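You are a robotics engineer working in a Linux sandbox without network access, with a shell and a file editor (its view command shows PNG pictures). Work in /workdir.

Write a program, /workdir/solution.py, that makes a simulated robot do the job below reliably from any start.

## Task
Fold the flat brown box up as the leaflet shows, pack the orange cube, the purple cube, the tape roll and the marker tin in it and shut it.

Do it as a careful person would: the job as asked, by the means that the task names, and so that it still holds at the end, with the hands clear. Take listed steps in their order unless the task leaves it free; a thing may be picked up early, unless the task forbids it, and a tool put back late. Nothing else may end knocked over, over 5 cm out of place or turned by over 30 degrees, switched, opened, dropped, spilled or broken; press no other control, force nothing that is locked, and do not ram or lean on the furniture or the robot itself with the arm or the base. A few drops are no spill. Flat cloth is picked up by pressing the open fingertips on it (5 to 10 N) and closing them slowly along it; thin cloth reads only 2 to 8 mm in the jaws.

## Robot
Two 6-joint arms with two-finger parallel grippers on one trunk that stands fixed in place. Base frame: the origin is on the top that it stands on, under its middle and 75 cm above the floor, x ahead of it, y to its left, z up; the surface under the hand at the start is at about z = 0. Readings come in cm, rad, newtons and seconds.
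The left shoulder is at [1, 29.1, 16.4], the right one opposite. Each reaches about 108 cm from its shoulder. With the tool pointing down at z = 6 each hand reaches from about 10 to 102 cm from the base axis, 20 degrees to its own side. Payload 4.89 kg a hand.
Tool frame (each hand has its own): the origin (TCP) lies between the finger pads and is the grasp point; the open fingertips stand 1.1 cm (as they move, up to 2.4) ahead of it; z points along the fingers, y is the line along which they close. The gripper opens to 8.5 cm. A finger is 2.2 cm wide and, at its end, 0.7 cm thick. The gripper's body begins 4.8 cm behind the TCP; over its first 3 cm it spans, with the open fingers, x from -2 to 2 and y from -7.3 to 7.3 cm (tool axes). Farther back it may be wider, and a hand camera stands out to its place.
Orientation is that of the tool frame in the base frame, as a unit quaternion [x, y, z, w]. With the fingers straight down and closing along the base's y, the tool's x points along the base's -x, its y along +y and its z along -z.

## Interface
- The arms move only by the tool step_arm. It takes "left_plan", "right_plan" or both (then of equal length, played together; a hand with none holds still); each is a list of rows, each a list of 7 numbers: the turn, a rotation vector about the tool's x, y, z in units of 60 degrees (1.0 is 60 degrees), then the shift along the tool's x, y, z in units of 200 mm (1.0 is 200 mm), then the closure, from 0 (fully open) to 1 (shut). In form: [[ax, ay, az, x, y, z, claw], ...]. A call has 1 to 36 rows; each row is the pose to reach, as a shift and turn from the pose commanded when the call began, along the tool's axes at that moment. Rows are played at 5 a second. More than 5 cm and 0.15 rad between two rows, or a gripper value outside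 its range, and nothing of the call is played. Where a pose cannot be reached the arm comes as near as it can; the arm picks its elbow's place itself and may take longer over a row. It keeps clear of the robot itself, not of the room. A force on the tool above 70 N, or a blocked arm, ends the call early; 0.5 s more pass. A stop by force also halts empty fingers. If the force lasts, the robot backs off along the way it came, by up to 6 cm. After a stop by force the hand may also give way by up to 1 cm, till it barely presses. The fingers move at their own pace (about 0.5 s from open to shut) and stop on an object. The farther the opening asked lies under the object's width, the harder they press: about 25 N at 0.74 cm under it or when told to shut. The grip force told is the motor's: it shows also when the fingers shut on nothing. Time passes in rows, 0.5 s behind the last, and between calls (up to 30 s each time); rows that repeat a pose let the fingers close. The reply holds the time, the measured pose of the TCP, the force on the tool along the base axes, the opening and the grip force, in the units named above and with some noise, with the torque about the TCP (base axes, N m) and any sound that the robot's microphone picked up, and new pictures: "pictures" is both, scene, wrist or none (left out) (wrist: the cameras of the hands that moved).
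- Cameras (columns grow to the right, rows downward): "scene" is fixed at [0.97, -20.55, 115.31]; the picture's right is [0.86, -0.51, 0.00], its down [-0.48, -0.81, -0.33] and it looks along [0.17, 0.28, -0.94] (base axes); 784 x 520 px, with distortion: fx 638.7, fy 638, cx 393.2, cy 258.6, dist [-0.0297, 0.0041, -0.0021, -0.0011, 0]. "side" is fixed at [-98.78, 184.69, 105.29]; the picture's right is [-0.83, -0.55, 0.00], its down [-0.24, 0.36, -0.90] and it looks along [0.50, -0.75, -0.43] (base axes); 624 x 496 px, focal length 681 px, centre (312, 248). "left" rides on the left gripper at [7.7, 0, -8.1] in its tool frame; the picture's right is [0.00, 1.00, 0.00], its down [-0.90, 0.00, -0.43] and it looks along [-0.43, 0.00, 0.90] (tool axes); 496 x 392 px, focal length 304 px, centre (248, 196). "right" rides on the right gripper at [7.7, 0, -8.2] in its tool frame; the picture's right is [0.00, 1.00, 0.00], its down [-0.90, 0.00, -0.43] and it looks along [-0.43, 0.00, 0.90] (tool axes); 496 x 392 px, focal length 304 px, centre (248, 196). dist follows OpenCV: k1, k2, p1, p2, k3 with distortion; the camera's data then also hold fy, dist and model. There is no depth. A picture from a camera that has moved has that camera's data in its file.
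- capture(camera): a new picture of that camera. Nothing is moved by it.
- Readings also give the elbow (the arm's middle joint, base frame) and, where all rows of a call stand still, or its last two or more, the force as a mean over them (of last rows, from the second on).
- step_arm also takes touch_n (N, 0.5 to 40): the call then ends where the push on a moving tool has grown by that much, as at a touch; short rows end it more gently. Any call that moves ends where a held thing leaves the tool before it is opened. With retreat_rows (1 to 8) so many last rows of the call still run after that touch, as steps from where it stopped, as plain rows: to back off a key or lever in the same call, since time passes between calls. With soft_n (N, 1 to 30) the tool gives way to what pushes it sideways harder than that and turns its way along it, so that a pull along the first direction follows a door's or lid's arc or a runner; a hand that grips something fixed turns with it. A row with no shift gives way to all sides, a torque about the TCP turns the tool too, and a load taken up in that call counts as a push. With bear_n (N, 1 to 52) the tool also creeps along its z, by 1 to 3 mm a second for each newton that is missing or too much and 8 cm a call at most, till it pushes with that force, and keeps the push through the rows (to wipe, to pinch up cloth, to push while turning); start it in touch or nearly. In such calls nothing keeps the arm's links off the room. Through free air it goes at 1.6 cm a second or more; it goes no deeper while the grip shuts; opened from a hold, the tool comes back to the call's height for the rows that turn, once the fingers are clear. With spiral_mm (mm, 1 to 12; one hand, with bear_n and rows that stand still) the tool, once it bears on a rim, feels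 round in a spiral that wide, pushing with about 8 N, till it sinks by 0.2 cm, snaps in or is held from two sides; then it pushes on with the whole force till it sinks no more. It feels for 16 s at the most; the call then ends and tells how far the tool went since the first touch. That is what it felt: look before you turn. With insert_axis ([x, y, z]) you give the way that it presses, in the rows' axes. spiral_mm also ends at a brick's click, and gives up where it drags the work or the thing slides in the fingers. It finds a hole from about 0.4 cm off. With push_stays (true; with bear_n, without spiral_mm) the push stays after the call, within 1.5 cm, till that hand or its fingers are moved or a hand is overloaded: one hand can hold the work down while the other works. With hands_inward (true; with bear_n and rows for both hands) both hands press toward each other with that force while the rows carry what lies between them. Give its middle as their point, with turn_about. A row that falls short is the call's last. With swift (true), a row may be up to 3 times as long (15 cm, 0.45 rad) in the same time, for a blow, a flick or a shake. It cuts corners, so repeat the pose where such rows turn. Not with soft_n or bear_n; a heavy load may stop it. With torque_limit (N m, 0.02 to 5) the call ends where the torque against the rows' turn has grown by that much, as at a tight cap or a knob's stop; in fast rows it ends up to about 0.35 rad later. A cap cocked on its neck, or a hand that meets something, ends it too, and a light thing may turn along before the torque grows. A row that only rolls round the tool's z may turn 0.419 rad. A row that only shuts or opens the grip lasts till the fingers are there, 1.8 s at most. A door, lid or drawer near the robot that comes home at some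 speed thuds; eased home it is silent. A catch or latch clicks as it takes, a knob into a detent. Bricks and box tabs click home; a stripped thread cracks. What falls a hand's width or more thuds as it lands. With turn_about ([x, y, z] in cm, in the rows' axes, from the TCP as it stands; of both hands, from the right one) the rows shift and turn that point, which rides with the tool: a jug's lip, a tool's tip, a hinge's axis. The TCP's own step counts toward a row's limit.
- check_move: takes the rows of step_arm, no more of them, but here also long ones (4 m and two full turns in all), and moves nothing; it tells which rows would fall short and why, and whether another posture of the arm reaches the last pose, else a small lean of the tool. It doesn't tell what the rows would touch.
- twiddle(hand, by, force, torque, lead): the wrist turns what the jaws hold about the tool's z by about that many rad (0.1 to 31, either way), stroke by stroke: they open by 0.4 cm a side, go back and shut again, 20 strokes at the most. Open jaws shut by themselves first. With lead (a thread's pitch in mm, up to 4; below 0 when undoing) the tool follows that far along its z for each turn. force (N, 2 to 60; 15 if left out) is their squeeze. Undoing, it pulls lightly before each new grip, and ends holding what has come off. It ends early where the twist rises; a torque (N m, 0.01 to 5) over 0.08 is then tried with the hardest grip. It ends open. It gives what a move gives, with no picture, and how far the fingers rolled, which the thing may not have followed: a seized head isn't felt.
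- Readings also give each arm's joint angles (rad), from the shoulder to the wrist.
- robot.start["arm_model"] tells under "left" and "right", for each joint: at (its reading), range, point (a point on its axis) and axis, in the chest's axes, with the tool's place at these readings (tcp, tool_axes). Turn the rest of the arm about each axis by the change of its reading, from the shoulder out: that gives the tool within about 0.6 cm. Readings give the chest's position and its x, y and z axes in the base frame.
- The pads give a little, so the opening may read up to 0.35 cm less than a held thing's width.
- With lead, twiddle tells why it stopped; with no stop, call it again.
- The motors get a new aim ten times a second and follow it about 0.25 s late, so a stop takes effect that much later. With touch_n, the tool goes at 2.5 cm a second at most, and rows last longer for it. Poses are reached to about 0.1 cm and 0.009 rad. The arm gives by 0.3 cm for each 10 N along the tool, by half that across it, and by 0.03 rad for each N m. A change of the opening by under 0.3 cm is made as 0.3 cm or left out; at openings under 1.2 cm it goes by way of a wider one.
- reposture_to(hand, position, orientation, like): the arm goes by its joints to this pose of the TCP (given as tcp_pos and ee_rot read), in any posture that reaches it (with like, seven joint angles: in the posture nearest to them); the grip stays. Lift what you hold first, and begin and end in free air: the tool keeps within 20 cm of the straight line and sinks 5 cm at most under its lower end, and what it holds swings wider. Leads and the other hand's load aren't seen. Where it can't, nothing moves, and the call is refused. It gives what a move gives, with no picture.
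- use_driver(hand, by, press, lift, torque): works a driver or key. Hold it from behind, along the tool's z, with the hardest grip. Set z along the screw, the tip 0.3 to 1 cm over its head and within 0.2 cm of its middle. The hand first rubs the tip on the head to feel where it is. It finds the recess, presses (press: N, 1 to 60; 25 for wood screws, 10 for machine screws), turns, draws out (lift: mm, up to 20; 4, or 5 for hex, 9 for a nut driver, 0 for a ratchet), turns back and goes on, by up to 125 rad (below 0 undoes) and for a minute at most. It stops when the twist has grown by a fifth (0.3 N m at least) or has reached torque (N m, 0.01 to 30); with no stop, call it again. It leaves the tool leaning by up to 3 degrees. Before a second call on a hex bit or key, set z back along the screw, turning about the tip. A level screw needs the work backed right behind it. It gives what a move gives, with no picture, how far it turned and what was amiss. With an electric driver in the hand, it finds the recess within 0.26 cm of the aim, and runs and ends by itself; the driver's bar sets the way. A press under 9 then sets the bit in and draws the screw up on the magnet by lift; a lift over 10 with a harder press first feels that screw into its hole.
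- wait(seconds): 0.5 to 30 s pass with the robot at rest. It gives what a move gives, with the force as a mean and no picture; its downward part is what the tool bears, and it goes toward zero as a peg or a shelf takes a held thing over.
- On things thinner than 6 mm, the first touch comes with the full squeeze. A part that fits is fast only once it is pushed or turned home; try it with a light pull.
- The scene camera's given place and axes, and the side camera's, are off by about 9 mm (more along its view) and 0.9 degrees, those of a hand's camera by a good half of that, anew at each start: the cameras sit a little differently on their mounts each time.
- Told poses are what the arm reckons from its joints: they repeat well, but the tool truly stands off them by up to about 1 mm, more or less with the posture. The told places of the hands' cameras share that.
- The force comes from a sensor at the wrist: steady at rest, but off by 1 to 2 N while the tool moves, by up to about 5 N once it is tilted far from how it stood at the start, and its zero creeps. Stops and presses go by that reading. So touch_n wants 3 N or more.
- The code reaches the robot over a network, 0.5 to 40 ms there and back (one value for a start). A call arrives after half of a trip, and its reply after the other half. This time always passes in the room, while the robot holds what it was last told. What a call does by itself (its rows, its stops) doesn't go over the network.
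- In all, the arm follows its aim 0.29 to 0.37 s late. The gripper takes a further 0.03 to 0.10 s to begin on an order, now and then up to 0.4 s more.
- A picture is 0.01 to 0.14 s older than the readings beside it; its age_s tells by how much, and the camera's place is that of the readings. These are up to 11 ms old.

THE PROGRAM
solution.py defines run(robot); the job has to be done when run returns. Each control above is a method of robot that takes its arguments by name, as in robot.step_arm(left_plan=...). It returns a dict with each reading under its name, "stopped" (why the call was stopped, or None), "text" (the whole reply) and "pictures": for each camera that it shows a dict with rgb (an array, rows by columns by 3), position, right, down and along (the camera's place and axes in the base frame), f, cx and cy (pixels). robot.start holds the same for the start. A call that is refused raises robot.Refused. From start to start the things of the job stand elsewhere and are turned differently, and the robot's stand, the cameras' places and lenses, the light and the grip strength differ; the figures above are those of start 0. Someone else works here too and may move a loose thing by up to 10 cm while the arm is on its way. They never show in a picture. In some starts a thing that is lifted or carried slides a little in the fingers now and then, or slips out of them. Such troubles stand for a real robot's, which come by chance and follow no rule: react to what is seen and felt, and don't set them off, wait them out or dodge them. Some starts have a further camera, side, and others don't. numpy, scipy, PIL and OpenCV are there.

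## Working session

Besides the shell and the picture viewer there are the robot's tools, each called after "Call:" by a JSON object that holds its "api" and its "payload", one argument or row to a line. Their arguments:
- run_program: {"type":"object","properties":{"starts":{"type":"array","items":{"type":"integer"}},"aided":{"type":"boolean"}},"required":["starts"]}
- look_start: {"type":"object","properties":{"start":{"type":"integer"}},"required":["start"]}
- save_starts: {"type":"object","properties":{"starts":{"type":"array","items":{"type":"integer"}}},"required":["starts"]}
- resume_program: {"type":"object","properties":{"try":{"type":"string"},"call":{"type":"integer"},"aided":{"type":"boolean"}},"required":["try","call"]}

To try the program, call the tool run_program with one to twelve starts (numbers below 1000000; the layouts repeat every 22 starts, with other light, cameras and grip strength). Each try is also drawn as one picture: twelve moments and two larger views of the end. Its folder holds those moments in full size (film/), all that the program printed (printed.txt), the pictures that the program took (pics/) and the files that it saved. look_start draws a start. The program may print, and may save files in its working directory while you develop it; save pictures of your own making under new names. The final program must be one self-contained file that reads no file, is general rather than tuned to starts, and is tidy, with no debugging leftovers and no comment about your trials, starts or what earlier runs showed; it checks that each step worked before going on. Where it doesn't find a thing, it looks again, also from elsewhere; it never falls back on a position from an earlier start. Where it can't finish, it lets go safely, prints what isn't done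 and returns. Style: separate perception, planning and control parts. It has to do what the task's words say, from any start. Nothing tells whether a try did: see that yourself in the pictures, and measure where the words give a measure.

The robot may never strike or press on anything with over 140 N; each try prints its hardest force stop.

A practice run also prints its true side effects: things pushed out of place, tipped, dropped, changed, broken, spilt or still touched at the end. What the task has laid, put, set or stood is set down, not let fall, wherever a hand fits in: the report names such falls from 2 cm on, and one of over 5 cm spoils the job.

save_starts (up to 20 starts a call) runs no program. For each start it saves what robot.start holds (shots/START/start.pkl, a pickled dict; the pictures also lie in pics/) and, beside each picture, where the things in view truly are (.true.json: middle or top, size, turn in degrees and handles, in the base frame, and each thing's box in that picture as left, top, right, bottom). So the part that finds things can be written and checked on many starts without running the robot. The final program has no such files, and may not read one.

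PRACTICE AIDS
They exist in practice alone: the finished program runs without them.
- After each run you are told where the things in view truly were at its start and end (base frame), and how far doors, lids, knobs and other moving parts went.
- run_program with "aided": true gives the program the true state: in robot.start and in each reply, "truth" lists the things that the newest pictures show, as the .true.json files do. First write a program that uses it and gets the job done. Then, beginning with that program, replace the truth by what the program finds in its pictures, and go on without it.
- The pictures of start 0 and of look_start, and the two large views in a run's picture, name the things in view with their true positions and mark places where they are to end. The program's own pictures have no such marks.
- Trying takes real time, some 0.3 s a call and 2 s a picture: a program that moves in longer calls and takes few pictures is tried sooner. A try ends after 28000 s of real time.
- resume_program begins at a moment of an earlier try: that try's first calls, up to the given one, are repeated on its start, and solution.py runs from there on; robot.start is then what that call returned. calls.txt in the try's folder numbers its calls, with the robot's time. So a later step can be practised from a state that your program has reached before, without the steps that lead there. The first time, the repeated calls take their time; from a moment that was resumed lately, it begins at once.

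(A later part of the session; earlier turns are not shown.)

Call:
{"api": "run_program", "payload": {
  "starts": [88,90,95,96,99,100,104,105,106,108,125,119]
}}

```text
start 88: the program ran to its end; ended at 1168 s after 510 calls; force stops 0; side effects: none; picture: runs/112_start88/film.png
truly, at the start (base frame, cm): flat brown box middle [12.2, 22.0, 0.2], turned 17.0 degrees; orange cube middle [32.2, -18.1, 2.1], turned -85.0 degrees; flat brown box inside top [12.2, 22.1, 0.3], turned 17.0 degrees; purple cube middle [32.0, -27.5, 2.1], turned -97.0 degrees; tape roll middle [21.8, -17.8, 1.4], turned -92.0 degrees; marker tin middle [21.5, -27.2, 1.9], turned -92.0 degrees; tracker power switch middle [49.5, -55.0, 5.1], turned to -7.0 degrees (shut -7.0, open 7.0); blue marker box middle [71.5, -47.0, 3.4], turned -102.0 degrees; log key middle [49.5, -60.0, 4.8], slid to -0.0 (shut 0.0, open 0.5); test lamp switch middle [46.7, -41.1, 3.0], turned to 7.0 degrees (shut -7.0, open 7.0); flat box leaflet middle [50.2, 22.2, 13.3], turned -89.0 degrees; violet test lamp middle [48.6, -38.6, 4.2], turned 142.0 degrees; calibration key middle [49.5, -65.0, 4.8], slid to -0.0 (shut 0.0, open 0.5); mailer box lid middle [79.0, 5.3, 7.5], turned to -0.0 degrees (shut 0.0, open 125.0); large mailer box middle [82.2, 5.2, 4.1], turned -91.0 degrees; flat brown box right front ear middle [27.3, 13.6, 0.2], turned to -0.0 degrees (shut 90.0, open 0.0)
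truly, at the end (base frame, cm): flat brown box middle [21.5, 1.1, 0.2], turned 102.0 degrees; orange cube middle [32.2, -18.1, 2.1], turned -85.0 degrees; flat brown box inside top [21.4, 1.1, 0.3], turned 102.0 degrees; purple cube middle [32.0, -27.5, 2.1], turned -97.0 degrees; tape roll middle [21.8, -17.8, 1.4], turned -92.0 degrees; marker tin middle [21.5, -27.2, 1.9], turned -92.0 degrees; flat brown box wall top middle [30.9, 3.1, 5.2], turned to 90.1 degrees (shut 90.0, open 0.0); flat brown box right front ear middle [29.6, 9.4, 2.7], turned to 89.6 degrees (shut 90.0, open 0.0); flat brown box right side middle [19.6, 10.3, 2.7], turned to 89.6 degrees (shut 90.0, open 0.0); flat brown box inner wall middle [30.6, 3.0, 2.7], turned to 89.1 degrees (shut 90.0, open 0.0); flat brown box front wall middle [31.3, 3.2, 2.7], turned to 89.4 degrees (shut 90.0, open 0.0); flat brown box left front ear middle [32.3, -3.3, 2.7], turned to 89.6 degrees (shut 90.0, open 0.0); flat brown box right back ear middle [10.5, 5.6, 2.7], turned to 82.8 degrees (shut 90.0, open 0.0); flat brown box left side middle [23.5, -8.1, 2.7], turned to 89.2 degrees (shut 90.0, open 0.0); flat brown box left back ear middle [13.2, -7.4, 2.7], turned to 83.4 degrees (shut 90.0, open 0.0); flat brown box back wall middle [9.4, -1.5, 0.2], turned to -0.1 degrees (shut 90.0, open 0.0)
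truly, parts that move: tracker power switch turns from -7 (shut) to 7 (open) degrees: -7 at the start, -7 to -7 on the way, -7 at the end; log key slides from 0 (shut) to 5 (open) mm: -0 at the start, -0 to -0 on the way, -0 at the end; test lamp switch turns from -7 (shut) to 7 (open) degrees: 7 at the start, 7 to 7 on the way, 7 at the end; calibration key slides from 0 (shut) to 5 (open) mm: -0 at the start, -0 to -0 on the way, -0 at the end; mailer box lid turns from 0 (shut) to 125 (open) degrees: -0 at the start, -0 to -0 on the way, -0 at the end; flat brown box right front ear turns from 90 (shut) to 0 (open) degrees: -0 at the start, -27.9 to 146.7 on the way, 89.6 at the end; flat brown box right side turns from 90 (shut) to 0 (open) degrees: 0 at the start, 0 to 146.6 on the way, 89.6 at the end; flat brown box right back ear turns from 90 (shut) to 0 (open) degrees: 0 at the start, -27.9 to 148 on the way, 82.8 at the end
RETRY the lid is not between the fingers
RETRY the lid is not between the fingers
RETRY the lid is not between the fingers
RETRY the lid is not between the fingers
RETRY the lid is not between the fingers
RETRY the lid is not between the fingers
RETRY the lid is not between the fingers
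Stopped, because right wing: the lid is not between the fingers. Not done: fold its lid; pack the goods; shut the box
real 1785.0206661224365

start 90: the program ran to its end; ended at 1188 s after 467 calls; force stops 0; side effects: none; picture: runs/112_start90/film.png
truly, at the start (base frame, cm): flat brown box middle [14.1, 17.9, 0.2], turned -15.0 degrees; orange cube middle [26.4, -25.9, 2.1], turned -161.0 degrees; flat brown box inside top [14.2, 18.1, 0.3], turned -15.0 degrees; purple cube middle [17.2, -27.8, 2.1], turned -173.0 degrees; tape roll middle [24.3, -15.6, 1.4], turned -168.0 degrees; marker tin middle [15.1, -17.5, 1.9], turned -168.0 degrees; flat box leaflet middle [51.9, 18.4, 13.3], turned -81.0 degrees; violet test lamp middle [48.6, -38.6, 4.2], turned 142.0 degrees; test lamp switch middle [46.7, -41.1, 3.0], turned to 7.0 degrees (shut -7.0, open 7.0); tracker power switch middle [49.5, -55.0, 5.1], turned to -7.0 degrees (shut -7.0, open 7.0); blue marker box middle [71.5, -47.0, 3.4], turned -102.0 degrees; log key middle [49.5, -60.0, 4.8], slid to -0.0 (shut 0.0, open 0.5); mailer box lid middle [79.0, 5.3, 7.5], turned to -0.0 degrees (shut 0.0, open 125.0); large mailer box middle [82.2, 5.2, 4.1], turned -91.0 degrees; flat brown box right side middle [25.7, 14.9, 0.2], turned to 0.0 degrees (shut 90.0, open 0.0); flat brown box right back ear middle [28.8, 26.8, 0.2], turned to 0.0 degrees (shut 90.0, open 0.0)
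truly, at the end (base frame, cm): flat brown box middle [25.0, 17.2, 0.2], turned 165.0 degrees; orange cube middle [29.5, 19.9, 2.0], turned 30.0 degrees; flat brown box inside top [24.9, 17.1, 0.3], turned 165.0 degrees; purple cube middle [27.8, 12.8, 2.0], turned 16.0 degrees; tape roll middle [22.4, 21.9, 1.3], turned 89.0 degrees; marker tin middle [20.5, 14.6, 1.8], turned -120.0 degrees; flat brown box left front ear middle [33.8, 24.8, 2.7], turned to 89.6 degrees (shut 90.0, open 0.0); flat brown box wall top middle [27.5, 26.5, 5.2], turned to 88.6 degrees (shut 90.0, open 0.0); flat brown box front wall middle [27.6, 26.8, 2.7], turned to 89.4 degrees (shut 90.0, open 0.0); flat brown box inner wall middle [27.4, 26.1, 2.7], turned to 90.5 degrees (shut 90.0, open 0.0); flat brown box lid flap middle [27.2, 25.3, 2.4], turned to 103.3 degrees (shut 90.0, open 0.0); flat brown box left side middle [34.1, 14.8, 2.7], turned to 89.5 degrees (shut 90.0, open 0.0); flat brown box left lid wing middle [33.6, 14.7, 2.8], turned to 87.9 degrees (shut 90.0, open 0.0); flat brown box lid middle [24.9, 16.8, 4.8], turned to 91.8 degrees (shut 90.0, open 0.0); flat box leaflet middle [51.9, 18.4, 13.3], turned -81.0 degrees; flat brown box right lid wing middle [16.3, 19.4, 2.8], turned to 88.8 degrees (shut 90.0, open 0.0)
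truly, parts that move: test lamp switch turns from -7 (shut) to 7 (open) degrees: 7 at the start, 7 to 7 on the way, 7 at the end; tracker power switch turns from -7 (shut) to 7 (open) degrees: -7 at the start, -7 to -7 on the way, -7 at the end; log key slides from 0 (shut) to 5 (open) mm: -0 at the start, -0 to -0 on the way, -0 at the end; mailer box lid turns from 0 (shut) to 125 (open) degrees: -0 at the start, -0 to -0 on the way, -0 at the end; flat brown box right side turns from 90 (shut) to 0 (open) degrees: 0 at the start, 0 to 143.3 on the way, 89.5 at the end; flat brown box right back ear turns from 90 (shut) to 0 (open) degrees: 0 at the start, -19.5 to 146.9 on the way, 85.9 at the end; flat brown box back wall turns from 90 (shut) to 0 (open) degrees: -0 at the start, -0.9 to 90.5 on the way, 90.5 at the end; flat brown box right lid wing turns from 90 (shut) to 0 (open) degrees: 0 at the start, 0 to 148.7 on the way, 88.8 at the end
The box is folded, packed and shut.
real 1797.7285068035126

start 95: the program ran to its end; ended at 1238 s after 484 calls; force stops 0; side effects: none; picture: runs/112_start95/film.png
truly, at the start (base frame, cm): flat brown box middle [8.7, -21.5, 0.2], turned -16.0 degrees; orange cube middle [5.0, -70.9, 2.1], turned 72.0 degrees; flat brown box inside top [8.7, -21.3, 0.3], turned -16.0 degrees; purple cube middle [9.0, -62.4, 2.1], turned 60.0 degrees; tape roll middle [14.4, -75.4, 1.4], turned 65.0 degrees; marker tin middle [18.5, -66.9, 1.9], turned 65.0 degrees; flat box leaflet middle [44.6, -21.9, 13.3], turned -72.0 degrees; small white box middle [48.1, 10.1, 3.4], turned -90.0 degrees; violet test lamp middle [43.6, -83.6, 4.2], turned 142.0 degrees; test lamp switch middle [41.7, -86.1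, 3.0], turned to 7.0 degrees (shut -7.0, open 7.0); mailer box lid middle [74.0, -39.7, 7.5], turned to -0.0 degrees (shut 0.0, open 125.0); flat brown box right lid wing middle [26.1, -0.9, 0.2], turned to 0.0 degrees (shut 90.0, open 0.0); flat brown box right back ear middle [23.6, -13.0, 0.2], turned to 0.0 degrees (shut 90.0, open 0.0); blue marker box middle [66.5, -92.0, 3.4], turned -102.0 degrees; large mailer box middle [77.2, -39.8, 4.1], turned -91.0 degrees; tracker power switch middle [44.5, -100.0, 5.1], turned to -7.0 degrees (shut -7.0, open 7.0)
truly, at the end (base frame, cm): flat brown box middle [23.9, 7.9, 0.2], turned -75.0 degrees; orange cube middle [19.5, 10.6, 2.0], turned -30.0 degrees; flat brown box inside top [24.1, 8.0, 0.3], turned -75.0 degrees; purple cube middle [21.4, 3.2, 2.0], turned 136.0 degrees; tape roll middle [28.7, 5.1, 1.3], turned 4.0 degrees; marker tin middle [26.5, 12.6, 1.8], turned 92.0 degrees; flat brown box wall top middle [14.6, 5.4, 5.2], turned to 88.0 degrees (shut 90.0, open 0.0); flat brown box left front ear middle [12.9, 11.6, 2.7], turned to 89.6 degrees (shut 90.0, open 0.0); flat brown box front wall middle [14.3, 5.3, 2.7], turned to 89.4 degrees (shut 90.0, open 0.0); flat brown box inner wall middle [15.0, 5.5, 2.7], turned to 91.1 degrees (shut 90.0, open 0.0); flat brown box lid flap middle [15.8, 5.7, 2.4], turned to 103.3 degrees (shut 90.0, open 0.0); flat brown box right front ear middle [16.4, -0.9, 2.7], turned to 89.6 degrees (shut 90.0, open 0.0); flat brown box lid middle [24.3, 8.1, 4.8], turned to 91.9 degrees (shut 90.0, open 0.0); flat brown box left side middle [21.4, 17.0, 2.7], turned to 89.5 degrees (shut 90.0, open 0.0); flat brown box left lid wing middle [21.7, 16.7, 2.8], turned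 to 87.9 degrees (shut 90.0, open 0.0); flat brown box right lid wing middle [26.5, -0.7, 2.8], turned to 89.1 degrees (shut 90.0, open 0.0)
truly, parts that move: test lamp switch turns from -7 (shut) to 7 (open) degrees: 7 at the start, 7 to 7 on the way, 7 at the end; mailer box lid turns from 0 (shut) to 125 (open) degrees: -0 at the start, -0 to -0 on the way, -0 at the end; flat brown box right lid wing turns from 90 (shut) to 0 (open) degrees: 0 at the start, 0 to 149.2 on the way, 89.1 at the end; flat brown box right back ear turns from 90 (shut) to 0 (open) degrees: 0 at the start, -24 to 143.8 on the way, 86 at the end; tracker power switch turns from -7 (shut) to 7 (open) degrees: -7 at the start, -7 to -7 on the way, -7 at the end; table scale tare button slides from 0 (shut) to 2 (open) mm: -0 at the start, -0 to -0 on the way, -0 at the end; flat brown box lid flap turns from 90 (shut) to 0 (open) degrees: 0 at the start, 0 to 172 on the way, 103.3 at the end; flat brown box right side turns from 90 (shut) to 0 (open) degrees: 0 at the start, 0 to 144.9 on the way, 89.5 at the end
RETRY the ear is caught
The box is folded, packed and shut.
real 1795.1132683753967

start 96: the program ran to its end; ended at 1224 s after 467 calls; force stops 0; side effects: none; picture: runs/112_start96/film.png
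truly, at the start (base frame, cm): flat brown box middle [10.9, 21.5, 0.2], turned -23.0 degrees; orange cube middle [1.5, -16.3, 2.1], turned 23.0 degrees; flat brown box inside top [11.0, 21.6, 0.3], turned -23.0 degrees; purple cube middle [10.6, -13.7, 2.1], turned 11.0 degrees; tape roll middle [4.4, -26.4, 1.4], turned 16.0 degrees; marker tin middle [13.5, -23.8, 1.9], turned 16.0 degrees; flat box leaflet middle [47.3, 18.7, 13.3], turned -84.0 degrees; violet test lamp middle [43.6, -38.6, 4.2], turned 142.0 degrees; mailer box lid middle [74.0, 5.3, 7.5], turned to -0.0 degrees (shut 0.0, open 125.0); test lamp switch middle [41.7, -41.1, 3.0], turned to 7.0 degrees (shut -7.0, open 7.0); tracker power switch middle [44.5, -55.0, 5.1], turned to -7.0 degrees (shut -7.0, open 7.0); blue marker box middle [66.5, -47.0, 3.4], turned -102.0 degrees; log key middle [44.5, -60.0, 4.8], slid to -0.0 (shut 0.0, open 0.5); large mailer box middle [77.2, 5.2, 4.1], turned -91.0 degrees; calibration key middle [44.5, -65.0, 4.8], slid to -0.0 (shut 0.0, open 0.5)
truly, at the end (base frame, cm): flat brown box middle [22.9, 12.1, 0.2], turned 179.0 degrees; orange cube middle [26.7, 15.9, 2.0], turned -150.0 degrees; flat brown box inside top [22.9, 11.9, 0.3], turned 179.0 degrees; purple cube middle [19.0, 15.9, 2.0], turned -136.0 degrees; tape roll middle [26.6, 8.4, 1.3], turned -168.0 degrees; marker tin middle [19.3, 8.8, 1.8], turned -105.0 degrees; flat brown box wall top middle [23.0, 21.7, 5.2], turned to 83.4 degrees (shut 90.0, open 0.0); flat brown box left front ear middle [29.5, 21.6, 2.7], turned to 89.6 degrees (shut 90.0, open 0.0); flat brown box front wall middle [23.0, 22.0, 2.7], turned to 89.5 degrees (shut 90.0, open 0.0); flat brown box inner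 wall middle [23.0, 21.3, 2.8], turned to 95.7 degrees (shut 90.0, open 0.0); flat brown box lid flap middle [23.0, 20.4, 2.4], turned to 103.3 degrees (shut 90.0, open 0.0); flat brown box left side middle [32.4, 12.0, 2.7], turned to 89.5 degrees (shut 90.0, open 0.0); flat brown box left lid wing middle [31.9, 11.8, 2.8], turned to 87.9 degrees (shut 90.0, open 0.0); flat brown box lid middle [22.9, 11.6, 4.8], turned to 91.8 degrees (shut 90.0, open 0.0); flat box leaflet middle [47.3, 18.7, 13.3], turned -84.0 degrees; flat brown box right lid wing middle [13.9, 12.0, 2.8], turned to 88.8 degrees (shut 90.0, open 0.0)
truly, parts that move: mailer box lid turns from 0 (shut) to 125 (open) degrees: -0 at the start, -0 to -0 on the way, -0 at the end; test lamp switch turns from -7 (shut) to 7 (open) degrees: 7 at the start, 7 to 7 on the way, 7 at the end; tracker power switch turns from -7 (shut) to 7 (open) degrees: -7 at the start, -7 to -7 on the way, -7 at the end; log key slides from 0 (shut) to 5 (open) mm: -0 at the start, -0 to -0 on the way, -0 at the end; calibration key slides from 0 (shut) to 5 (open) mm: -0 at the start, -0 to -0 on the way, -0 at the end; flat brown box right back ear turns from 90 (shut) to 0 (open) degrees: 0 at the start, -22.1 to 147.4 on the way, 84.8 at the end; flat brown box right side turns from 90 (shut) to 0 (open) degrees: 0 at the start, 0 to 144.1 on the way, 89 at the end; flat brown box right lid wing turns from 90 (shut) to 0 (open) degrees: 0 at the start, 0 to 148.9 on the way, 88.8 at the end
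The box is folded, packed and shut.
real 2029.1531510353088

start 99: the program ran to its end; ended at 1179 s after 470 calls; force stops 0; side effects: none; picture: runs/112_start99/film.png
truly, at the start (base frame, cm): flat brown box middle [9.6, -22.1, 0.2], turned 10.0 degrees; orange cube middle [13.2, -61.8, 2.1], turned -40.0 degrees; flat brown box inside top [9.6, -22.0, 0.3], turned 10.0 degrees; purple cube middle [19.5, -68.7, 2.1], turned -52.0 degrees; tape roll middle [5.4, -68.9, 1.4], turned -47.0 degrees; marker tin middle [11.8, -75.8, 1.9], turned -47.0 degrees; test lamp switch middle [41.7, -86.1, 3.0], turned to 7.0 degrees (shut -7.0, open 7.0); tracker power switch middle [44.5, -100.0, 5.1], turned to -7.0 degrees (shut -7.0, open 7.0); violet test lamp middle [43.6, -83.6, 4.2], turned 142.0 degrees; log key middle [44.5, -105.0, 4.8], slid to -0.0 (shut 0.0, open 0.5); calibration key middle [44.5, -110.0, 4.8], slid to -0.0 (shut 0.0, open 0.5); flat box leaflet middle [49.2, -23.0, 13.3], turned -90.0 degrees; small white box middle [48.1, 10.1, 3.4], turned -90.0 degrees; record key middle [44.5, -115.0, 4.8], slid to -0.0 (shut 0.0, open 0.5); flat brown box right back ear middle [19.1, -7.8, 0.2], turned to 0.0 degrees (shut 90.0, open 0.0); flat brown box right lid wing middle [15.9, 4.1, 0.2], turned to 0.0 degrees (shut 90.0, open 0.0)
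truly, at the end (base frame, cm): flat brown box middle [20.9, 10.8, 0.2], turned -180.0 degrees; orange cube middle [24.8, 14.5, 2.0], turned -135.0 degrees; flat brown box inside top [20.9, 10.7, 0.3], turned -180.0 degrees; purple cube middle [17.2, 14.5, 2.0], turned -135.0 degrees; tape roll middle [24.8, 7.1, 1.3], turned -167.0 degrees; marker tin middle [17.2, 7.0, 1.8], turned -165.0 degrees; flat brown box left front ear middle [27.4, 20.4, 2.7], turned to 89.6 degrees (shut 90.0, open 0.0); flat brown box wall top middle [20.9, 20.4, 5.2], turned to 90.2 degrees (shut 90.0, open 0.0); flat brown box front wall middle [20.9, 20.8, 2.7], turned to 89.4 degrees (shut 90.0, open 0.0); flat brown box inner wall middle [20.9, 20.1, 2.7], turned to 89.0 degrees (shut 90.0, open 0.0); flat brown box lid flap middle [20.9, 19.2, 2.4], turned to 103.3 degrees (shut 90.0, open 0.0); flat brown box right front ear middle [14.4, 20.4, 2.6], turned to 89.6 degrees (shut 90.0, open 0.0); flat brown box left side middle [30.3, 10.9, 2.7], turned to 89.5 degrees (shut 90.0, open 0.0); flat brown box left lid wing middle [29.9, 10.7, 2.8], turned to 87.9 degrees (shut 90.0, open 0.0); flat brown box lid middle [20.9, 10.4, 4.8], turned to 91.8 degrees (shut 90.0, open 0.0); table scale tare button middle [19.4, 37.0, 1.9], slid to -0.0 (shut 0.0, open 0.2)
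truly, parts that move: test lamp switch turns from -7 (shut) to 7 (open) degrees: 7 at the start, 7 to 7 on the way, 7 at the end; tracker power switch turns from -7 (shut) to 7 (open) degrees: -7 at the start, -7 to -7 on the way, -7 at the end; log key slides from 0 (shut) to 5 (open) mm: -0 at the start, -0 to -0 on the way, -0 at the end; calibration key slides from 0 (shut) to 5 (open) mm: -0 at the start, -0 to -0 on the way, -0 at the end; record key slides from 0 (shut) to 5 (open) mm: -0 at the start, -0 to -0 on the way, -0 at the end; flat brown box right back ear turns from 90 (shut) to 0 (open) degrees: 0 at the start, -24.3 to 148.1 on the way, 86.6 at the end; flat brown box right lid wing turns from 90 (shut) to 0 (open) degrees: 0 at the start, -0.1 to 148.4 on the way, 88.1 at the end; table scale tare button slides from 0 (shut) to 2 (open) mm: -0 at the start, -0 to -0 on the way, -0 at the end
The box is folded, packed and shut.
real 1805.2711489200592

start 100: the program ran to its end; ended at 1164 s after 451 calls; force stops 0; side effects: none; picture: runs/112_start100/film.png
truly, at the start (base frame, cm): flat brown box middle [18.9, 22.6, 0.2], turned -29.0 degrees; orange cube middle [19.5, -12.9, 2.1], turned 20.0 degrees; flat brown box inside top [18.9, 22.8, 0.3], turned -29.0 degrees; purple cube middle [28.7, -10.7, 2.1], turned 8.0 degrees; tape roll middle [22.0, -23.1, 1.4], turned 13.0 degrees; marker tin middle [31.1, -20.9, 1.9], turned 13.0 degrees; flat box leaflet middle [53.3, 21.9, 13.3], turned -99.0 degrees; violet test lamp middle [48.6, -38.6, 4.2], turned 142.0 degrees; mailer box lid middle [79.0, 5.3, 7.5], turned to -0.0 degrees (shut 0.0, open 125.0); test lamp switch middle [46.7, -41.1, 3.0], turned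 to 7.0 degrees (shut -7.0, open 7.0); blue marker box middle [71.5, -47.0, 3.4], turned -102.0 degrees; large mailer box middle [82.2, 5.2, 4.1], turned -91.0 degrees; tracker power switch middle [49.5, -55.0, 5.1], turned to -7.0 degrees (shut -7.0, open 7.0); flat brown box right back ear middle [35.3, 27.8, 0.2], turned to 0.0 degrees (shut 90.0, open 0.0); flat brown box right lid wing middle [40.3, 39.0, 0.2], turned to 0.0 degrees (shut 90.0, open 0.0); small white box middle [53.1, 55.1, 3.4], turned -90.0 degrees
truly, at the end (base frame, cm): flat brown box middle [25.8, 16.2, 0.2], turned 175.0 degrees; orange cube middle [29.8, 19.3, 2.0], turned -65.0 degrees; flat brown box inside top [25.8, 16.1, 0.3], turned 175.0 degrees; purple cube middle [22.6, 20.2, 2.0], turned -80.0 degrees; tape roll middle [29.4, 12.0, 1.3], turned 159.0 degrees; marker tin middle [21.8, 12.8, 1.8], turned -171.0 degrees; flat brown box wall top middle [26.7, 25.8, 5.2], turned to 88.1 degrees (shut 90.0, open 0.0); flat brown box front wall middle [26.8, 26.1, 2.7], turned to 89.4 degrees (shut 90.0, open 0.0); flat brown box inner wall middle [26.7, 25.4, 2.7], turned to 91.0 degrees (shut 90.0, open 0.0); flat brown box lid flap middle [26.6, 24.6, 2.4], turned to 103.3 degrees (shut 90.0, open 0.0); flat brown box right front ear middle [20.3, 26.4, 2.7], turned to 89.6 degrees (shut 90.0, open 0.0); flat brown box left side middle [35.2, 15.4, 2.7], turned to 89.5 degrees (shut 90.0, open 0.0); flat brown box left lid wing middle [34.8, 15.2, 2.8], turned to 87.9 degrees (shut 90.0, open 0.0); flat brown box lid middle [25.8, 15.8, 4.8], turned to 91.8 degrees (shut 90.0, open 0.0); flat box leaflet middle [53.3, 21.9, 13.3], turned -99.0 degrees; flat brown box right lid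 wing middle [16.9, 16.8, 2.8], turned to 89.0 degrees (shut 90.0, open 0.0)
truly, parts that move: mailer box lid turns from 0 (shut) to 125 (open) degrees: -0 at the start, -0 to -0 on the way, -0 at the end; test lamp switch turns from -7 (shut) to 7 (open) degrees: 7 at the start, 7 to 7 on the way, 7 at the end; tracker power switch turns from -7 (shut) to 7 (open) degrees: -7 at the start, -7 to -7 on the way, -7 at the end; flat brown box right back ear turns from 90 (shut) to 0 (open) degrees: 0 at the start, -23.6 to 151.6 on the way, 85.9 at the end; flat brown box right lid wing turns from 90 (shut) to 0 (open) degrees: 0 at the start, 0 to 148.9 on the way, 89 at the end; log key slides from 0 (shut) to 5 (open) mm: -0 at the start, -0 to -0 on the way, -0 at the end; flat brown box right side turns from 90 (shut) to 0 (open) degrees: 0 at the start, 0 to 144.7 on the way, 89.5 at the end; flat brown box back wall turns from 90 (shut) to 0 (open) degrees: -0 at the start, -1.2 to 90.5 on the way, 90.5 at the end
The box is folded, packed and shut.
real 1689.2762520313263

start 104: the program ran to its end; ended at 1130 s after 458 calls; force stops 0; side effects: none; picture: runs/112_start104/film.png
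truly, at the start (base frame, cm): flat brown box middle [14.6, 21.9, 0.2], turned 26.0 degrees; orange cube middle [6.4, -26.3, 2.1], turned 95.0 degrees; flat brown box inside top [14.6, 22.1, 0.3], turned 26.0 degrees; purple cube middle [6.8, -16.9, 2.1], turned 83.0 degrees; tape roll middle [16.9, -26.7, 1.4], turned 88.0 degrees; marker tin middle [17.3, -17.3, 1.9], turned 88.0 degrees; flat box leaflet middle [46.7, 18.7, 13.3], turned -77.0 degrees; violet test lamp middle [48.6, -38.6, 4.2], turned 142.0 degrees; test lamp switch middle [46.7, -41.1, 3.0], turned to 7.0 degrees (shut -7.0, open 7.0); tracker power switch middle [49.5, -55.0, 5.1], turned to -7.0 degrees (shut -7.0, open 7.0); blue marker box middle [71.5, -47.0, 3.4], turned -102.0 degrees; flat brown box right front ear middle [30.8, 15.8, 0.2], turned to -0.0 degrees (shut 90.0, open 0.0); log key middle [49.5, -60.0, 4.8], slid to -0.0 (shut 0.0, open 0.5); flat brown box inner wall middle [22.5, 5.6, 0.2], turned to 0.0 degrees (shut 90.0, open 0.0); flat brown box wall top middle [21.2, 8.1, 0.2], turned to -0.0 degrees (shut 90.0, open 0.0); calibration key middle [49.5, -65.0, 4.8], slid to -0.0 (shut 0.0, open 0.5)
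truly, at the end (base frame, cm): flat brown box middle [21.0, 11.1, 0.2], turned 179.0 degrees; orange cube middle [24.8, 14.6, 2.0], turned -151.0 degrees; flat brown box inside top [21.0, 11.0, 0.3], turned 179.0 degrees; purple cube middle [17.3, 14.8, 2.0], turned 44.0 degrees; tape roll middle [17.2, 7.5, 1.3], turned 74.0 degrees; marker tin middle [24.8, 7.3, 1.8], turned 163.0 degrees; flat brown box left front ear middle [27.7, 20.6, 2.7], turned to 89.6 degrees (shut 90.0, open 0.0); flat brown box wall top middle [21.2, 20.7, 5.2], turned to 90.6 degrees (shut 90.0, open 0.0); flat brown box front wall middle [21.2, 21.1, 2.7], turned to 89.4 degrees (shut 90.0, open 0.0); flat brown box inner wall middle [21.2, 20.4, 2.7], turned to 88.6 degrees (shut 90.0, open 0.0); flat brown box right front ear middle [14.7, 20.9, 2.7], turned to 89.6 degrees (shut 90.0, open 0.0); flat brown box left side middle [30.4, 10.9, 2.7], turned to 89.6 degrees (shut 90.0, open 0.0); flat brown box left lid wing middle [30.0, 10.7, 2.8], turned to 87.9 degrees (shut 90.0, open 0.0); flat brown box lid middle [21.0, 10.7, 4.8], turned to 91.8 degrees (shut 90.0, open 0.0); flat box leaflet middle [46.7, 18.7, 13.3], turned -77.0 degrees; flat brown box right lid wing middle [12.0, 11.1, 2.8], turned to 88.8 degrees (shut 90.0, open 0.0)
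truly, parts that move: test lamp switch turns from -7 (shut) to 7 (open) degrees: 7 at the start, 7 to 7 on the way, 7 at the end; tracker power switch turns from -7 (shut) to 7 (open) degrees: -7 at the start, -7 to -7 on the way, -7 at the end; flat brown box right front ear turns from 90 (shut) to 0 (open) degrees: -0 at the start, -18.8 to 146.4 on the way, 89.6 at the end; log key slides from 0 (shut) to 5 (open) mm: -0 at the start, -0 to -0 on the way, -0 at the end; flat brown box inner wall turns from 90 (shut) to 0 (open) degrees: 0 at the start, -0.8 to 123 on the way, 88.6 at the end; flat brown box wall top turns from 90 (shut) to 0 (open) degrees: -0 at the start, -0 to 95.1 on the way, 90.6 at the end; calibration key slides from 0 (shut) to 5 (open) mm: -0 at the start, -0 to -0 on the way, -0 at the end; record key slides from 0 (shut) to 5 (open) mm: -0 at the start, -0 to -0 on the way, -0 at the end
The box is folded, packed and shut.
real 1676.1691575050354

start 105: the program ran to its end; ended at 1156 s after 457 calls; force stops 0; side effects: none; picture: runs/112_start105/film.png
truly, at the start (base frame, cm): flat brown box middle [13.3, -19.8, 0.2], turned -19.0 degrees; orange cube middle [10.8, -65.5, 2.1], turned 38.0 degrees; flat brown box inside top [13.4, -19.7, 0.3], turned -19.0 degrees; purple cube middle [18.8, -60.6, 2.1], turned 26.0 degrees; tape roll middle [16.2, -74.5, 1.4], turned 31.0 degrees; marker tin middle [24.2, -69.6, 1.9], turned 31.0 degrees; flat box leaflet middle [45.7, -20.7, 13.3], turned -87.0 degrees; goods tray middle [17.6, -67.8, 0.7], turned 31.0 degrees; flat brown box right lid wing middle [31.7, -0.1, 0.2], turned to 0.0 degrees (shut 90.0, open 0.0); flat brown box right back ear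 middle [28.6, -12.0, 0.2], turned to 0.0 degrees (shut 90.0, open 0.0); small white box middle [48.1, 10.1, 3.4], turned -90.0 degrees; flat brown box lid middle [21.2, 3.2, 0.2], turned to 0.0 degrees (shut 90.0, open 0.0); test lamp switch middle [41.7, -86.1, 3.0], turned to 7.0 degrees (shut -7.0, open 7.0); flat brown box back wall middle [17.3, -8.1, 0.2], turned to -0.0 degrees (shut 90.0, open 0.0); violet test lamp middle [43.6, -83.6, 4.2], turned 142.0 degrees; flat brown box right side middle [24.6, -23.7, 0.2], turned to 0.0 degrees (shut 90.0, open 0.0)
truly, at the end (base frame, cm): flat brown box middle [18.0, -10.0, 0.2], turned 0.0 degrees; orange cube middle [14.5, -13.5, 2.0], turned -134.0 degrees; flat brown box inside top [18.0, -9.9, 0.3], turned 0.0 degrees; flat brown box wall top middle [18.0, -19.6, 5.2], turned to 83.7 degrees (shut 90.0, open 0.0); flat brown box front wall middle [18.0, -20.0, 2.7], turned to 89.5 degrees (shut 90.0, open 0.0); flat brown box inner wall middle [18.0, -19.2, 2.8], turned to 95.4 degrees (shut 90.0, open 0.0); flat brown box lid flap middle [18.0, -18.4, 2.4], turned to 103.3 degrees (shut 90.0, open 0.0); flat brown box left front ear middle [11.5, -19.7, 2.7], turned to 89.6 degrees (shut 90.0, open 0.0); flat brown box right side middle [27.4, -10.0, 2.7], turned to 89.5 degrees (shut 90.0, open 0.0); flat brown box right lid wing middle [27.0, -9.8, 2.8], turned to 87.9 degrees (shut 90.0, open 0.0); flat brown box lid middle [18.0, -9.6, 4.8], turned to 91.8 degrees (shut 90.0, open 0.0); flat box leaflet middle [45.7, -20.7, 13.3], turned -87.0 degrees; flat brown box left lid wing middle [9.0, -9.9, 2.8], turned to 88.8 degrees (shut 90.0, open 0.0); flat brown box left side middle [8.5, -10.1, 2.7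], turned to 89.5 degrees (shut 90.0, open 0.0); flat brown box right back ear middle [24.5, -0.4, 2.7], turned to 89.9 degrees (shut 90.0, open 0.0); flat brown box back wall middle [17.9, -0.1, 2.7], turned to 90.4 degrees (shut 90.0, open 0.0)
truly, parts that move: flat brown box right lid wing turns from 90 (shut) to 0 (open) degrees: 0 at the start, 0 to 127.3 on the way, 87.9 at the end; flat brown box right back ear turns from 90 (shut) to 0 (open) degrees: 0 at the start, -18.6 to 145.3 on the way, 89.9 at the end; flat brown box lid turns from 90 (shut) to 0 (open) degrees: 0 at the start, -3.9 to 118.4 on the way, 91.8 at the end; test lamp switch turns from -7 (shut) to 7 (open) degrees: 7 at the start, 7 to 7 on the way, 7 at the end; flat brown box back wall turns from 90 (shut) to 0 (open) degrees: -0 at the start, -1.6 to 90.5 on the way, 90.4 at the end; flat brown box right side turns from 90 (shut) to 0 (open) degrees: 0 at the start, 0 to 142.9 on the way, 89.5 at the end; tracker power switch turns from -7 (shut) to 7 (open) degrees: -7 at the start, -7 to -7 on the way, -7 at the end; log key slides from 0 (shut) to 5 (open) mm: -0 at the start, -0 to -0 on the way, -0 at the end
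The box is folded, packed and shut.
real 1674.0656731128693

start 106: the program ran to its end; ended at 302 s after 151 calls; force stops 0; side effects: none; picture: runs/112_start106/film.png
truly, at the start (base frame, cm): flat brown box middle [13.0, 19.7, 0.2], turned 17.0 degrees; orange cube middle [19.8, -25.9, 2.1], turned 129.0 degrees; flat brown box inside top [13.0, 19.8, 0.3], turned 17.0 degrees; purple cube middle [14.9, -17.9, 2.1], turned 117.0 degrees; tape roll middle [28.7, -20.3, 1.4], turned 122.0 degrees; marker tin middle [23.8, -12.4, 1.9], turned 122.0 degrees; mailer box lid middle [79.0, 5.3, 7.5], turned to -0.0 degrees (shut 0.0, open 125.0); blue marker box middle [71.5, -47.0, 3.4], turned -102.0 degrees; flat box leaflet middle [52.9, 21.6, 13.3], turned -94.0 degrees; tracker power switch middle [49.5, -55.0, 5.1], turned to -7.0 degrees (shut -7.0, open 7.0); violet test lamp middle [48.6, -38.6, 4.2], turned 142.0 degrees; test lamp switch middle [46.7, -41.1, 3.0], turned to 7.0 degrees (shut -7.0, open 7.0); log key middle [49.5, -60.0, 4.8], slid to -0.0 (shut 0.0, open 0.5); large mailer box middle [82.2, 5.2, 4.1], turned -91.0 degrees; calibration key middle [49.5, -65.0, 4.8], slid to -0.0 (shut 0.0, open 0.5); record key middle [49.5, -70.0, 4.8], slid to -0.0 (shut 0.0, open 0.5)
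truly, at the end (base frame, cm): flat brown box middle [13.0, 20.0, 0.2], turned 16.0 degrees; orange cube middle [19.8, -25.9, 2.1], turned 129.0 degrees; flat brown box inside top [13.0, 20.2, 0.3], turned 16.0 degrees; purple cube middle [14.9, -17.9, 2.1], turned 117.0 degrees; tape roll middle [28.7, -20.3, 1.4], turned 122.0 degrees; marker tin middle [23.8, -12.4, 1.9], turned 122.0 degrees; flat brown box right side middle [24.4, 23.4, 0.2], turned to -0.0 degrees (shut 90.0, open 0.0); flat brown box right front ear middle [28.0, 11.4, 0.2], turned to -0.0 degrees (shut 90.0, open 0.0); flat box leaflet middle [52.9, 21.6, 13.3], turned -94.0 degrees; flat brown box front wall middle [16.5, 8.1, 0.2], turned to 0.1 degrees (shut 90.0, open 0.0); flat brown box wall top middle [17.3, 5.4, 0.2], turned to -0.0 degrees (shut 90.0, open 0.0); flat brown box right back ear middle [20.9, 35.2, 0.2], turned to 0.0 degrees (shut 90.0, open 0.0); flat brown box inner wall middle [18.1, 2.7, 0.2], turned to -0.0 degrees (shut 90.0, open 0.0); flat brown box back wall middle [9.5, 31.9, 0.2], turned to 0.0 degrees (shut 90.0, open 0.0); flat brown box left side middle [1.6, 16.6, 0.2], turned to 0.1 degrees (shut 90.0, open 0.0); flat brown box left front ear middle [5.1, 4.6, 0.2], turned to 0.0 degrees (shut 90.0, open 0.0)
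truly, parts that move: mailer box lid turns from 0 (shut) to 125 (open) degrees: -0 at the start, -0 to -0 on the way, -0 at the end; tracker power switch turns from -7 (shut) to 7 (open) degrees: -7 at the start, -7 to -7 on the way, -7 at the end; test lamp switch turns from -7 (shut) to 7 (open) degrees: 7 at the start, 7 to 7 on the way, 7 at the end; log key slides from 0 (shut) to 5 (open) mm: -0 at the start, -0 to -0 on the way, -0 at the end; calibration key slides from 0 (shut) to 5 (open) mm: -0 at the start, -0 to -0 on the way, -0 at the end; record key slides from 0 (shut) to 5 (open) mm: -0 at the start, -0 to -0 on the way, -0 at the end; flat brown box right side turns from 90 (shut) to 0 (open) degrees: 0 at the start, 0 to 0 on the way, -0 at the end; flat brown box right back ear turns from 90 (shut) to 0 (open) degrees: 0 at the start, 0 to 0 on the way, 0 at the end
RETRY the card's edge is not where it was seen
RETRY the card's edge is not where it was seen
RETRY the card's edge is not where it was seen
RETRY the card's edge is not where it was seen
RETRY the card's edge is not where it was seen
RETRY the card's edge is not where it was seen
RETRY the card's edge is not where it was seen
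Stopped, because right side: the card's edge is not where it was seen. Not done: fold the box's walls; fold its lid; pack the goods; shut the box
real 458.6713972091675

start 108: the program ran to its end; ended at 1163 s after 472 calls; force stops 0; side effects: none; picture: runs/112_start108/film.png
truly, at the start (base frame, cm): flat brown box middle [9.6, -21.9, 0.2], turned -11.0 degrees; orange cube middle [11.1, -65.2, 2.1], turned -94.0 degrees; flat brown box inside top [9.6, -21.7, 0.3], turned -11.0 degrees; purple cube middle [9.4, -74.5, 2.1], turned -106.0 degrees; tape roll middle [0.8, -63.3, 1.4], turned -101.0 degrees; marker tin middle [-0.9, -72.5, 1.9], turned -101.0 degrees; flat box leaflet middle [48.9, -23.6, 13.3], turned -95.0 degrees; small white box middle [48.1, 10.1, 3.4], turned -90.0 degrees; flat brown box right lid wing middle [25.1, 0.2, 0.2], turned to 0.0 degrees (shut 90.0, open 0.0); flat brown box right back ear middle [23.6, -12.0, 0.2], turned to 0.0 degrees (shut 90.0, open 0.0); violet test lamp middle [43.6, -83.6, 4.2], turned 142.0 degrees; mailer box lid middle [74.0, -39.7, 7.5], turned to -0.0 degrees (shut 0.0, open 125.0); test lamp switch middle [41.7, -86.1, 3.0], turned to 7.0 degrees (shut -7.0, open 7.0); flat brown box right side middle [21.3, -24.2, 0.2], turned to 0.0 degrees (shut 90.0, open 0.0); flat brown box lid middle [14.3, 2.0, 0.2], turned to 0.0 degrees (shut 90.0, open 0.0); flat brown box back wall middle [12.0, -9.7, 0.2], turned to -0.0 degrees (shut 90.0, open 0.0)
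truly, at the end (base frame, cm): flat brown box middle [14.9, -18.2, 0.2], turned -56.0 degrees; orange cube middle [9.7, -17.2, 2.0], turned -11.0 degrees; flat brown box inside top [15.0, -18.1, 0.3], turned -56.0 degrees; purple cube middle [14.0, -23.5, 2.0], turned 169.0 degrees; tape roll middle [20.3, -19.3, 1.3], turned 132.0 degrees; marker tin middle [15.9, -13.0, 1.8], turned 49.0 degrees; flat brown box left front ear middle [3.3, -18.2, 2.7], turned to 89.6 degrees (shut 90.0, open 0.0); flat brown box wall top middle [6.9, -23.6, 5.2], turned to 90.5 degrees (shut 90.0, open 0.0); flat brown box front wall middle [6.7, -23.8, 2.7], turned to 89.4 degrees (shut 90.0, open 0.0); flat brown box inner wall middle [7.2, -23.4, 2.7], turned to 88.7 degrees (shut 90.0, open 0.0); flat brown box lid flap middle [8.0, -22.9, 2.4], turned to 103.3 degrees (shut 90.0, open 0.0); flat brown box right front ear middle [10.6, -28.9, 2.7], turned to 89.6 degrees (shut 90.0, open 0.0); flat brown box left side middle [9.6, -10.4, 2.7], turned to 89.5 degrees (shut 90.0, open 0.0); flat brown box left lid wing middle [9.9, -10.6, 2.8], turned to 87.9 degrees (shut 90.0, open 0.0); flat brown box lid middle [15.2, -17.9, 4.8], turned to 91.8 degrees (shut 90.0, open 0.0); flat brown box right lid wing middle [20.1, -25.5, 2.8], turned to 87.9 degrees (shut 90.0, open 0.0)
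truly, parts that move: flat brown box right lid wing turns from 90 (shut) to 0 (open) degrees: 0 at the start, 0 to 148.3 on the way, 87.9 at the end; flat brown box right back ear turns from 90 (shut) to 0 (open) degrees: 0 at the start, -23.6 to 146.5 on the way, 86 at the end; mailer box lid turns from 0 (shut) to 125 (open) degrees: -0 at the start, -0 to -0 on the way, -0 at the end; test lamp switch turns from -7 (shut) to 7 (open) degrees: 7 at the start, 7 to 7 on the way, 7 at the end; flat brown box right side turns from 90 (shut) to 0 (open) degrees: 0 at the start, 0 to 144.7 on the way, 89.7 at the end; flat brown box lid turns from 90 (shut) to 0 (open) degrees: 0 at the start, -3 to 116.3 on the way, 91.8 at the end; flat brown box back wall turns from 90 (shut) to 0 (open) degrees: -0 at the start, -0.5 to 90.5 on the way, 90.5 at the end; table scale tare button slides from 0 (shut) to 2 (open) mm: -0 at the start, -0 to -0 on the way, -0 at the end
The box is folded, packed and shut.
real 1835.0174725055695

start 125: the program ran to its end; ended at 1474 s after 547 calls; force stops 0; side effects: none; picture: runs/112_start125/film.png
truly, at the start (base frame, cm): flat brown box middle [11.8, 20.0, 0.2], turned 13.0 degrees; orange cube middle [17.8, -19.5, 2.1], turned 16.0 degrees; flat brown box inside top [11.7, 20.2, 0.3], turned 13.0 degrees; purple cube middle [27.1, -18.0, 2.1], turned 4.0 degrees; tape roll middle [19.4, -29.9, 1.4], turned 9.0 degrees; marker tin middle [28.7, -28.4, 1.9], turned 9.0 degrees; violet test lamp middle [43.6, -38.6, 4.2], turned 142.0 degrees; test lamp switch middle [41.7, -41.1, 3.0], turned to 7.0 degrees (shut -7.0, open 7.0); flat box leaflet middle [41.2, 19.2, 13.3], turned -104.0 degrees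; tracker power switch middle [44.5, -55.0, 5.1], turned to -7.0 degrees (shut -7.0, open 7.0); mailer box lid middle [74.0, 5.3, 7.5], turned to -0.0 degrees (shut 0.0, open 125.0); log key middle [44.5, -60.0, 4.8], slid to -0.0 (shut 0.0, open 0.5); blue marker box middle [66.5, -47.0, 3.4], turned -102.0 degrees; large mailer box middle [77.2, 5.2, 4.1], turned -91.0 degrees; goods tray middle [23.3, -24.2, 0.7], turned 9.0 degrees; flat brown box right front ear middle [26.1, 10.4, 0.2], turned to -0.0 degrees (shut 90.0, open 0.0)
truly, at the end (base frame, cm): flat brown box middle [15.8, 9.2, 0.2], turned 179.0 degrees; orange cube middle [19.7, 5.4, 2.0], turned -135.0 degrees; flat brown box inside top [15.8, 9.0, 0.3], turned 179.0 degrees; purple cube middle [19.9, 12.8, 2.0], turned -135.0 degrees; tape roll middle [12.2, 5.5, 1.3], turned -17.0 degrees; marker tin middle [12.4, 13.0, 1.8], turned -168.0 degrees; flat brown box wall top middle [15.9, 18.8, 5.2], turned to 88.7 degrees (shut 90.0, open 0.0); flat brown box front wall middle [15.9, 19.1, 2.7], turned to 89.4 degrees (shut 90.0, open 0.0); flat brown box inner wall middle [15.9, 18.4, 2.7], turned to 90.5 degrees (shut 90.0, open 0.0); flat brown box lid flap middle [15.9, 17.5, 2.4], turned to 103.3 degrees (shut 90.0, open 0.0); flat brown box right front ear middle [9.4, 18.8, 2.7], turned to 89.6 degrees (shut 90.0, open 0.0); flat brown box left side middle [25.2, 9.1, 2.7], turned to 89.5 degrees (shut 90.0, open 0.0); flat brown box left lid wing middle [24.8, 8.9, 2.8], turned to 87.9 degrees (shut 90.0, open 0.0); flat brown box lid middle [15.8, 8.7, 4.8], turned to 91.8 degrees (shut 90.0, open 0.0); flat box leaflet middle [41.2, 19.2, 13.3], turned -104.0 degrees; flat brown box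 right lid wing middle [6.8, 9.1, 2.8], turned to 88.9 degrees (shut 90.0, open 0.0)
truly, parts that move: test lamp switch turns from -7 (shut) to 7 (open) degrees: 7 at the start, 7 to 7 on the way, 7 at the end; tracker power switch turns from -7 (shut) to 7 (open) degrees: -7 at the start, -7 to -7 on the way, -7 at the end; mailer box lid turns from 0 (shut) to 125 (open) degrees: -0 at the start, -0 to -0 on the way, -0 at the end; log key slides from 0 (shut) to 5 (open) mm: -0 at the start, -0 to -0 on the way, -0 at the end; flat brown box right front ear turns from 90 (shut) to 0 (open) degrees: -0 at the start, -18.2 to 144.5 on the way, 89.6 at the end; flat brown box right side turns from 90 (shut) to 0 (open) degrees: 0 at the start, 0 to 142.7 on the way, 89.1 at the end; flat brown box right back ear turns from 90 (shut) to 0 (open) degrees: 0 at the start, -18.2 to 145.2 on the way, 85.5 at the end; flat brown box right lid wing turns from 90 (shut) to 0 (open) degrees: 0 at the start, 0 to 148.8 on the way, 88.9 at the end
The box is folded, packed and shut.
real 2075.9949288368225

start 119: the program ran to its end; ended at 1280 s after 491 calls; force stops 0; side effects: none; picture: runs/112_start119/film.png
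truly, at the start (base frame, cm): flat brown box middle [10.7, 21.8, 0.2], turned -11.0 degrees; orange cube middle [-0.6, -24.9, 2.1], turned 85.0 degrees; flat brown box inside top [10.7, 22.0, 0.3], turned -11.0 degrees; purple cube middle [1.3, -15.7, 2.1], turned 73.0 degrees; tape roll middle [9.7, -27.0, 1.4], turned 78.0 degrees; marker tin middle [11.6, -17.8, 1.9], turned 78.0 degrees; blue marker box middle [66.5, -52.0, 3.4], turned -102.0 degrees; violet test lamp middle [43.6, -43.6, 4.2], turned 142.0 degrees; tracker power switch middle [44.5, -60.0, 5.1], turned to -7.0 degrees (shut -7.0, open 7.0); test lamp switch middle [41.7, -46.1, 3.0], turned to 7.0 degrees (shut -7.0, open 7.0); flat box leaflet middle [40.9, 11.4, 13.3], turned -97.0 degrees; log key middle [44.5, -65.0, 4.8], slid to -0.0 (shut 0.0, open 0.5); mailer box lid middle [74.0, 0.3, 7.5], turned to -0.0 degrees (shut 0.0, open 125.0); calibration key middle [44.5, -70.0, 4.8], slid to -0.0 (shut 0.0, open 0.5); large mailer box middle [77.2, 0.2, 4.1], turned -91.0 degrees
truly, at the end (base frame, cm): flat brown box middle [17.0, 10.0, 0.2], turned 169.0 degrees; orange cube middle [20.0, 5.7, 2.0], turned 94.0 degrees; flat brown box inside top [16.9, 9.8, 0.3], turned 169.0 degrees; purple cube middle [14.0, 14.5, 2.0], turned 34.0 degrees; tape roll middle [12.6, 7.1, 1.3], turned 165.0 degrees; marker tin middle [21.4, 12.9, 1.8], turned 137.0 degrees; flat brown box wall top middle [18.8, 19.4, 5.1], turned to 92.6 degrees (shut 90.0, open 0.0); flat brown box left front ear middle [25.1, 18.2, 2.7], turned to 89.6 degrees (shut 90.0, open 0.0); flat brown box front wall middle [18.8, 19.7, 2.7], turned to 89.4 degrees (shut 90.0, open 0.0); flat brown box inner wall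 middle [18.7, 19.0, 2.7], turned to 86.6 degrees (shut 90.0, open 0.0); flat brown box lid flap middle [18.5, 18.2, 2.4], turned to 103.3 degrees (shut 90.0, open 0.0); flat brown box right front ear middle [12.4, 20.6, 2.7], turned to 89.6 degrees (shut 90.0, open 0.0); flat brown box left side middle [26.2, 8.2, 2.7], turned to 89.5 degrees (shut 90.0, open 0.0); flat brown box left lid wing middle [25.8, 8.1, 2.8], turned to 87.9 degrees (shut 90.0, open 0.0); flat brown box lid middle [16.9, 9.5, 4.8], turned to 91.8 degrees (shut 90.0, open 0.0); flat box leaflet middle [40.9, 11.4, 13.3], turned -97.0 degrees
truly, parts that move: tracker power switch turns from -7 (shut) to 7 (open) degrees: -7 at the start, -7 to -7 on the way, -7 at the end; test lamp switch turns from -7 (shut) to 7 (open) degrees: 7 at the start, 7 to 7 on the way, 7 at the end; log key slides from 0 (shut) to 5 (open) mm: -0 at the start, -0 to -0 on the way, -0 at the end; mailer box lid turns from 0 (shut) to 125 (open) degrees: -0 at the start, -0 to -0 on the way, -0 at the end; calibration key slides from 0 (shut) to 5 (open) mm: -0 at the start, -0 to -0 on the way, -0 at the end; flat brown box right side turns from 90 (shut) to 0 (open) degrees: 0 at the start, 0 to 142.5 on the way, 89.5 at the end; flat brown box right back ear turns from 90 (shut) to 0 (open) degrees: 0 at the start, -17.6 to 149.7 on the way, 85.9 at the end; flat brown box right lid wing turns from 90 (shut) to 0 (open) degrees: 0 at the start, 0 to 148.5 on the way, 88.2 at the end
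The box is folded, packed and shut.
real 1876.3441500663757
```

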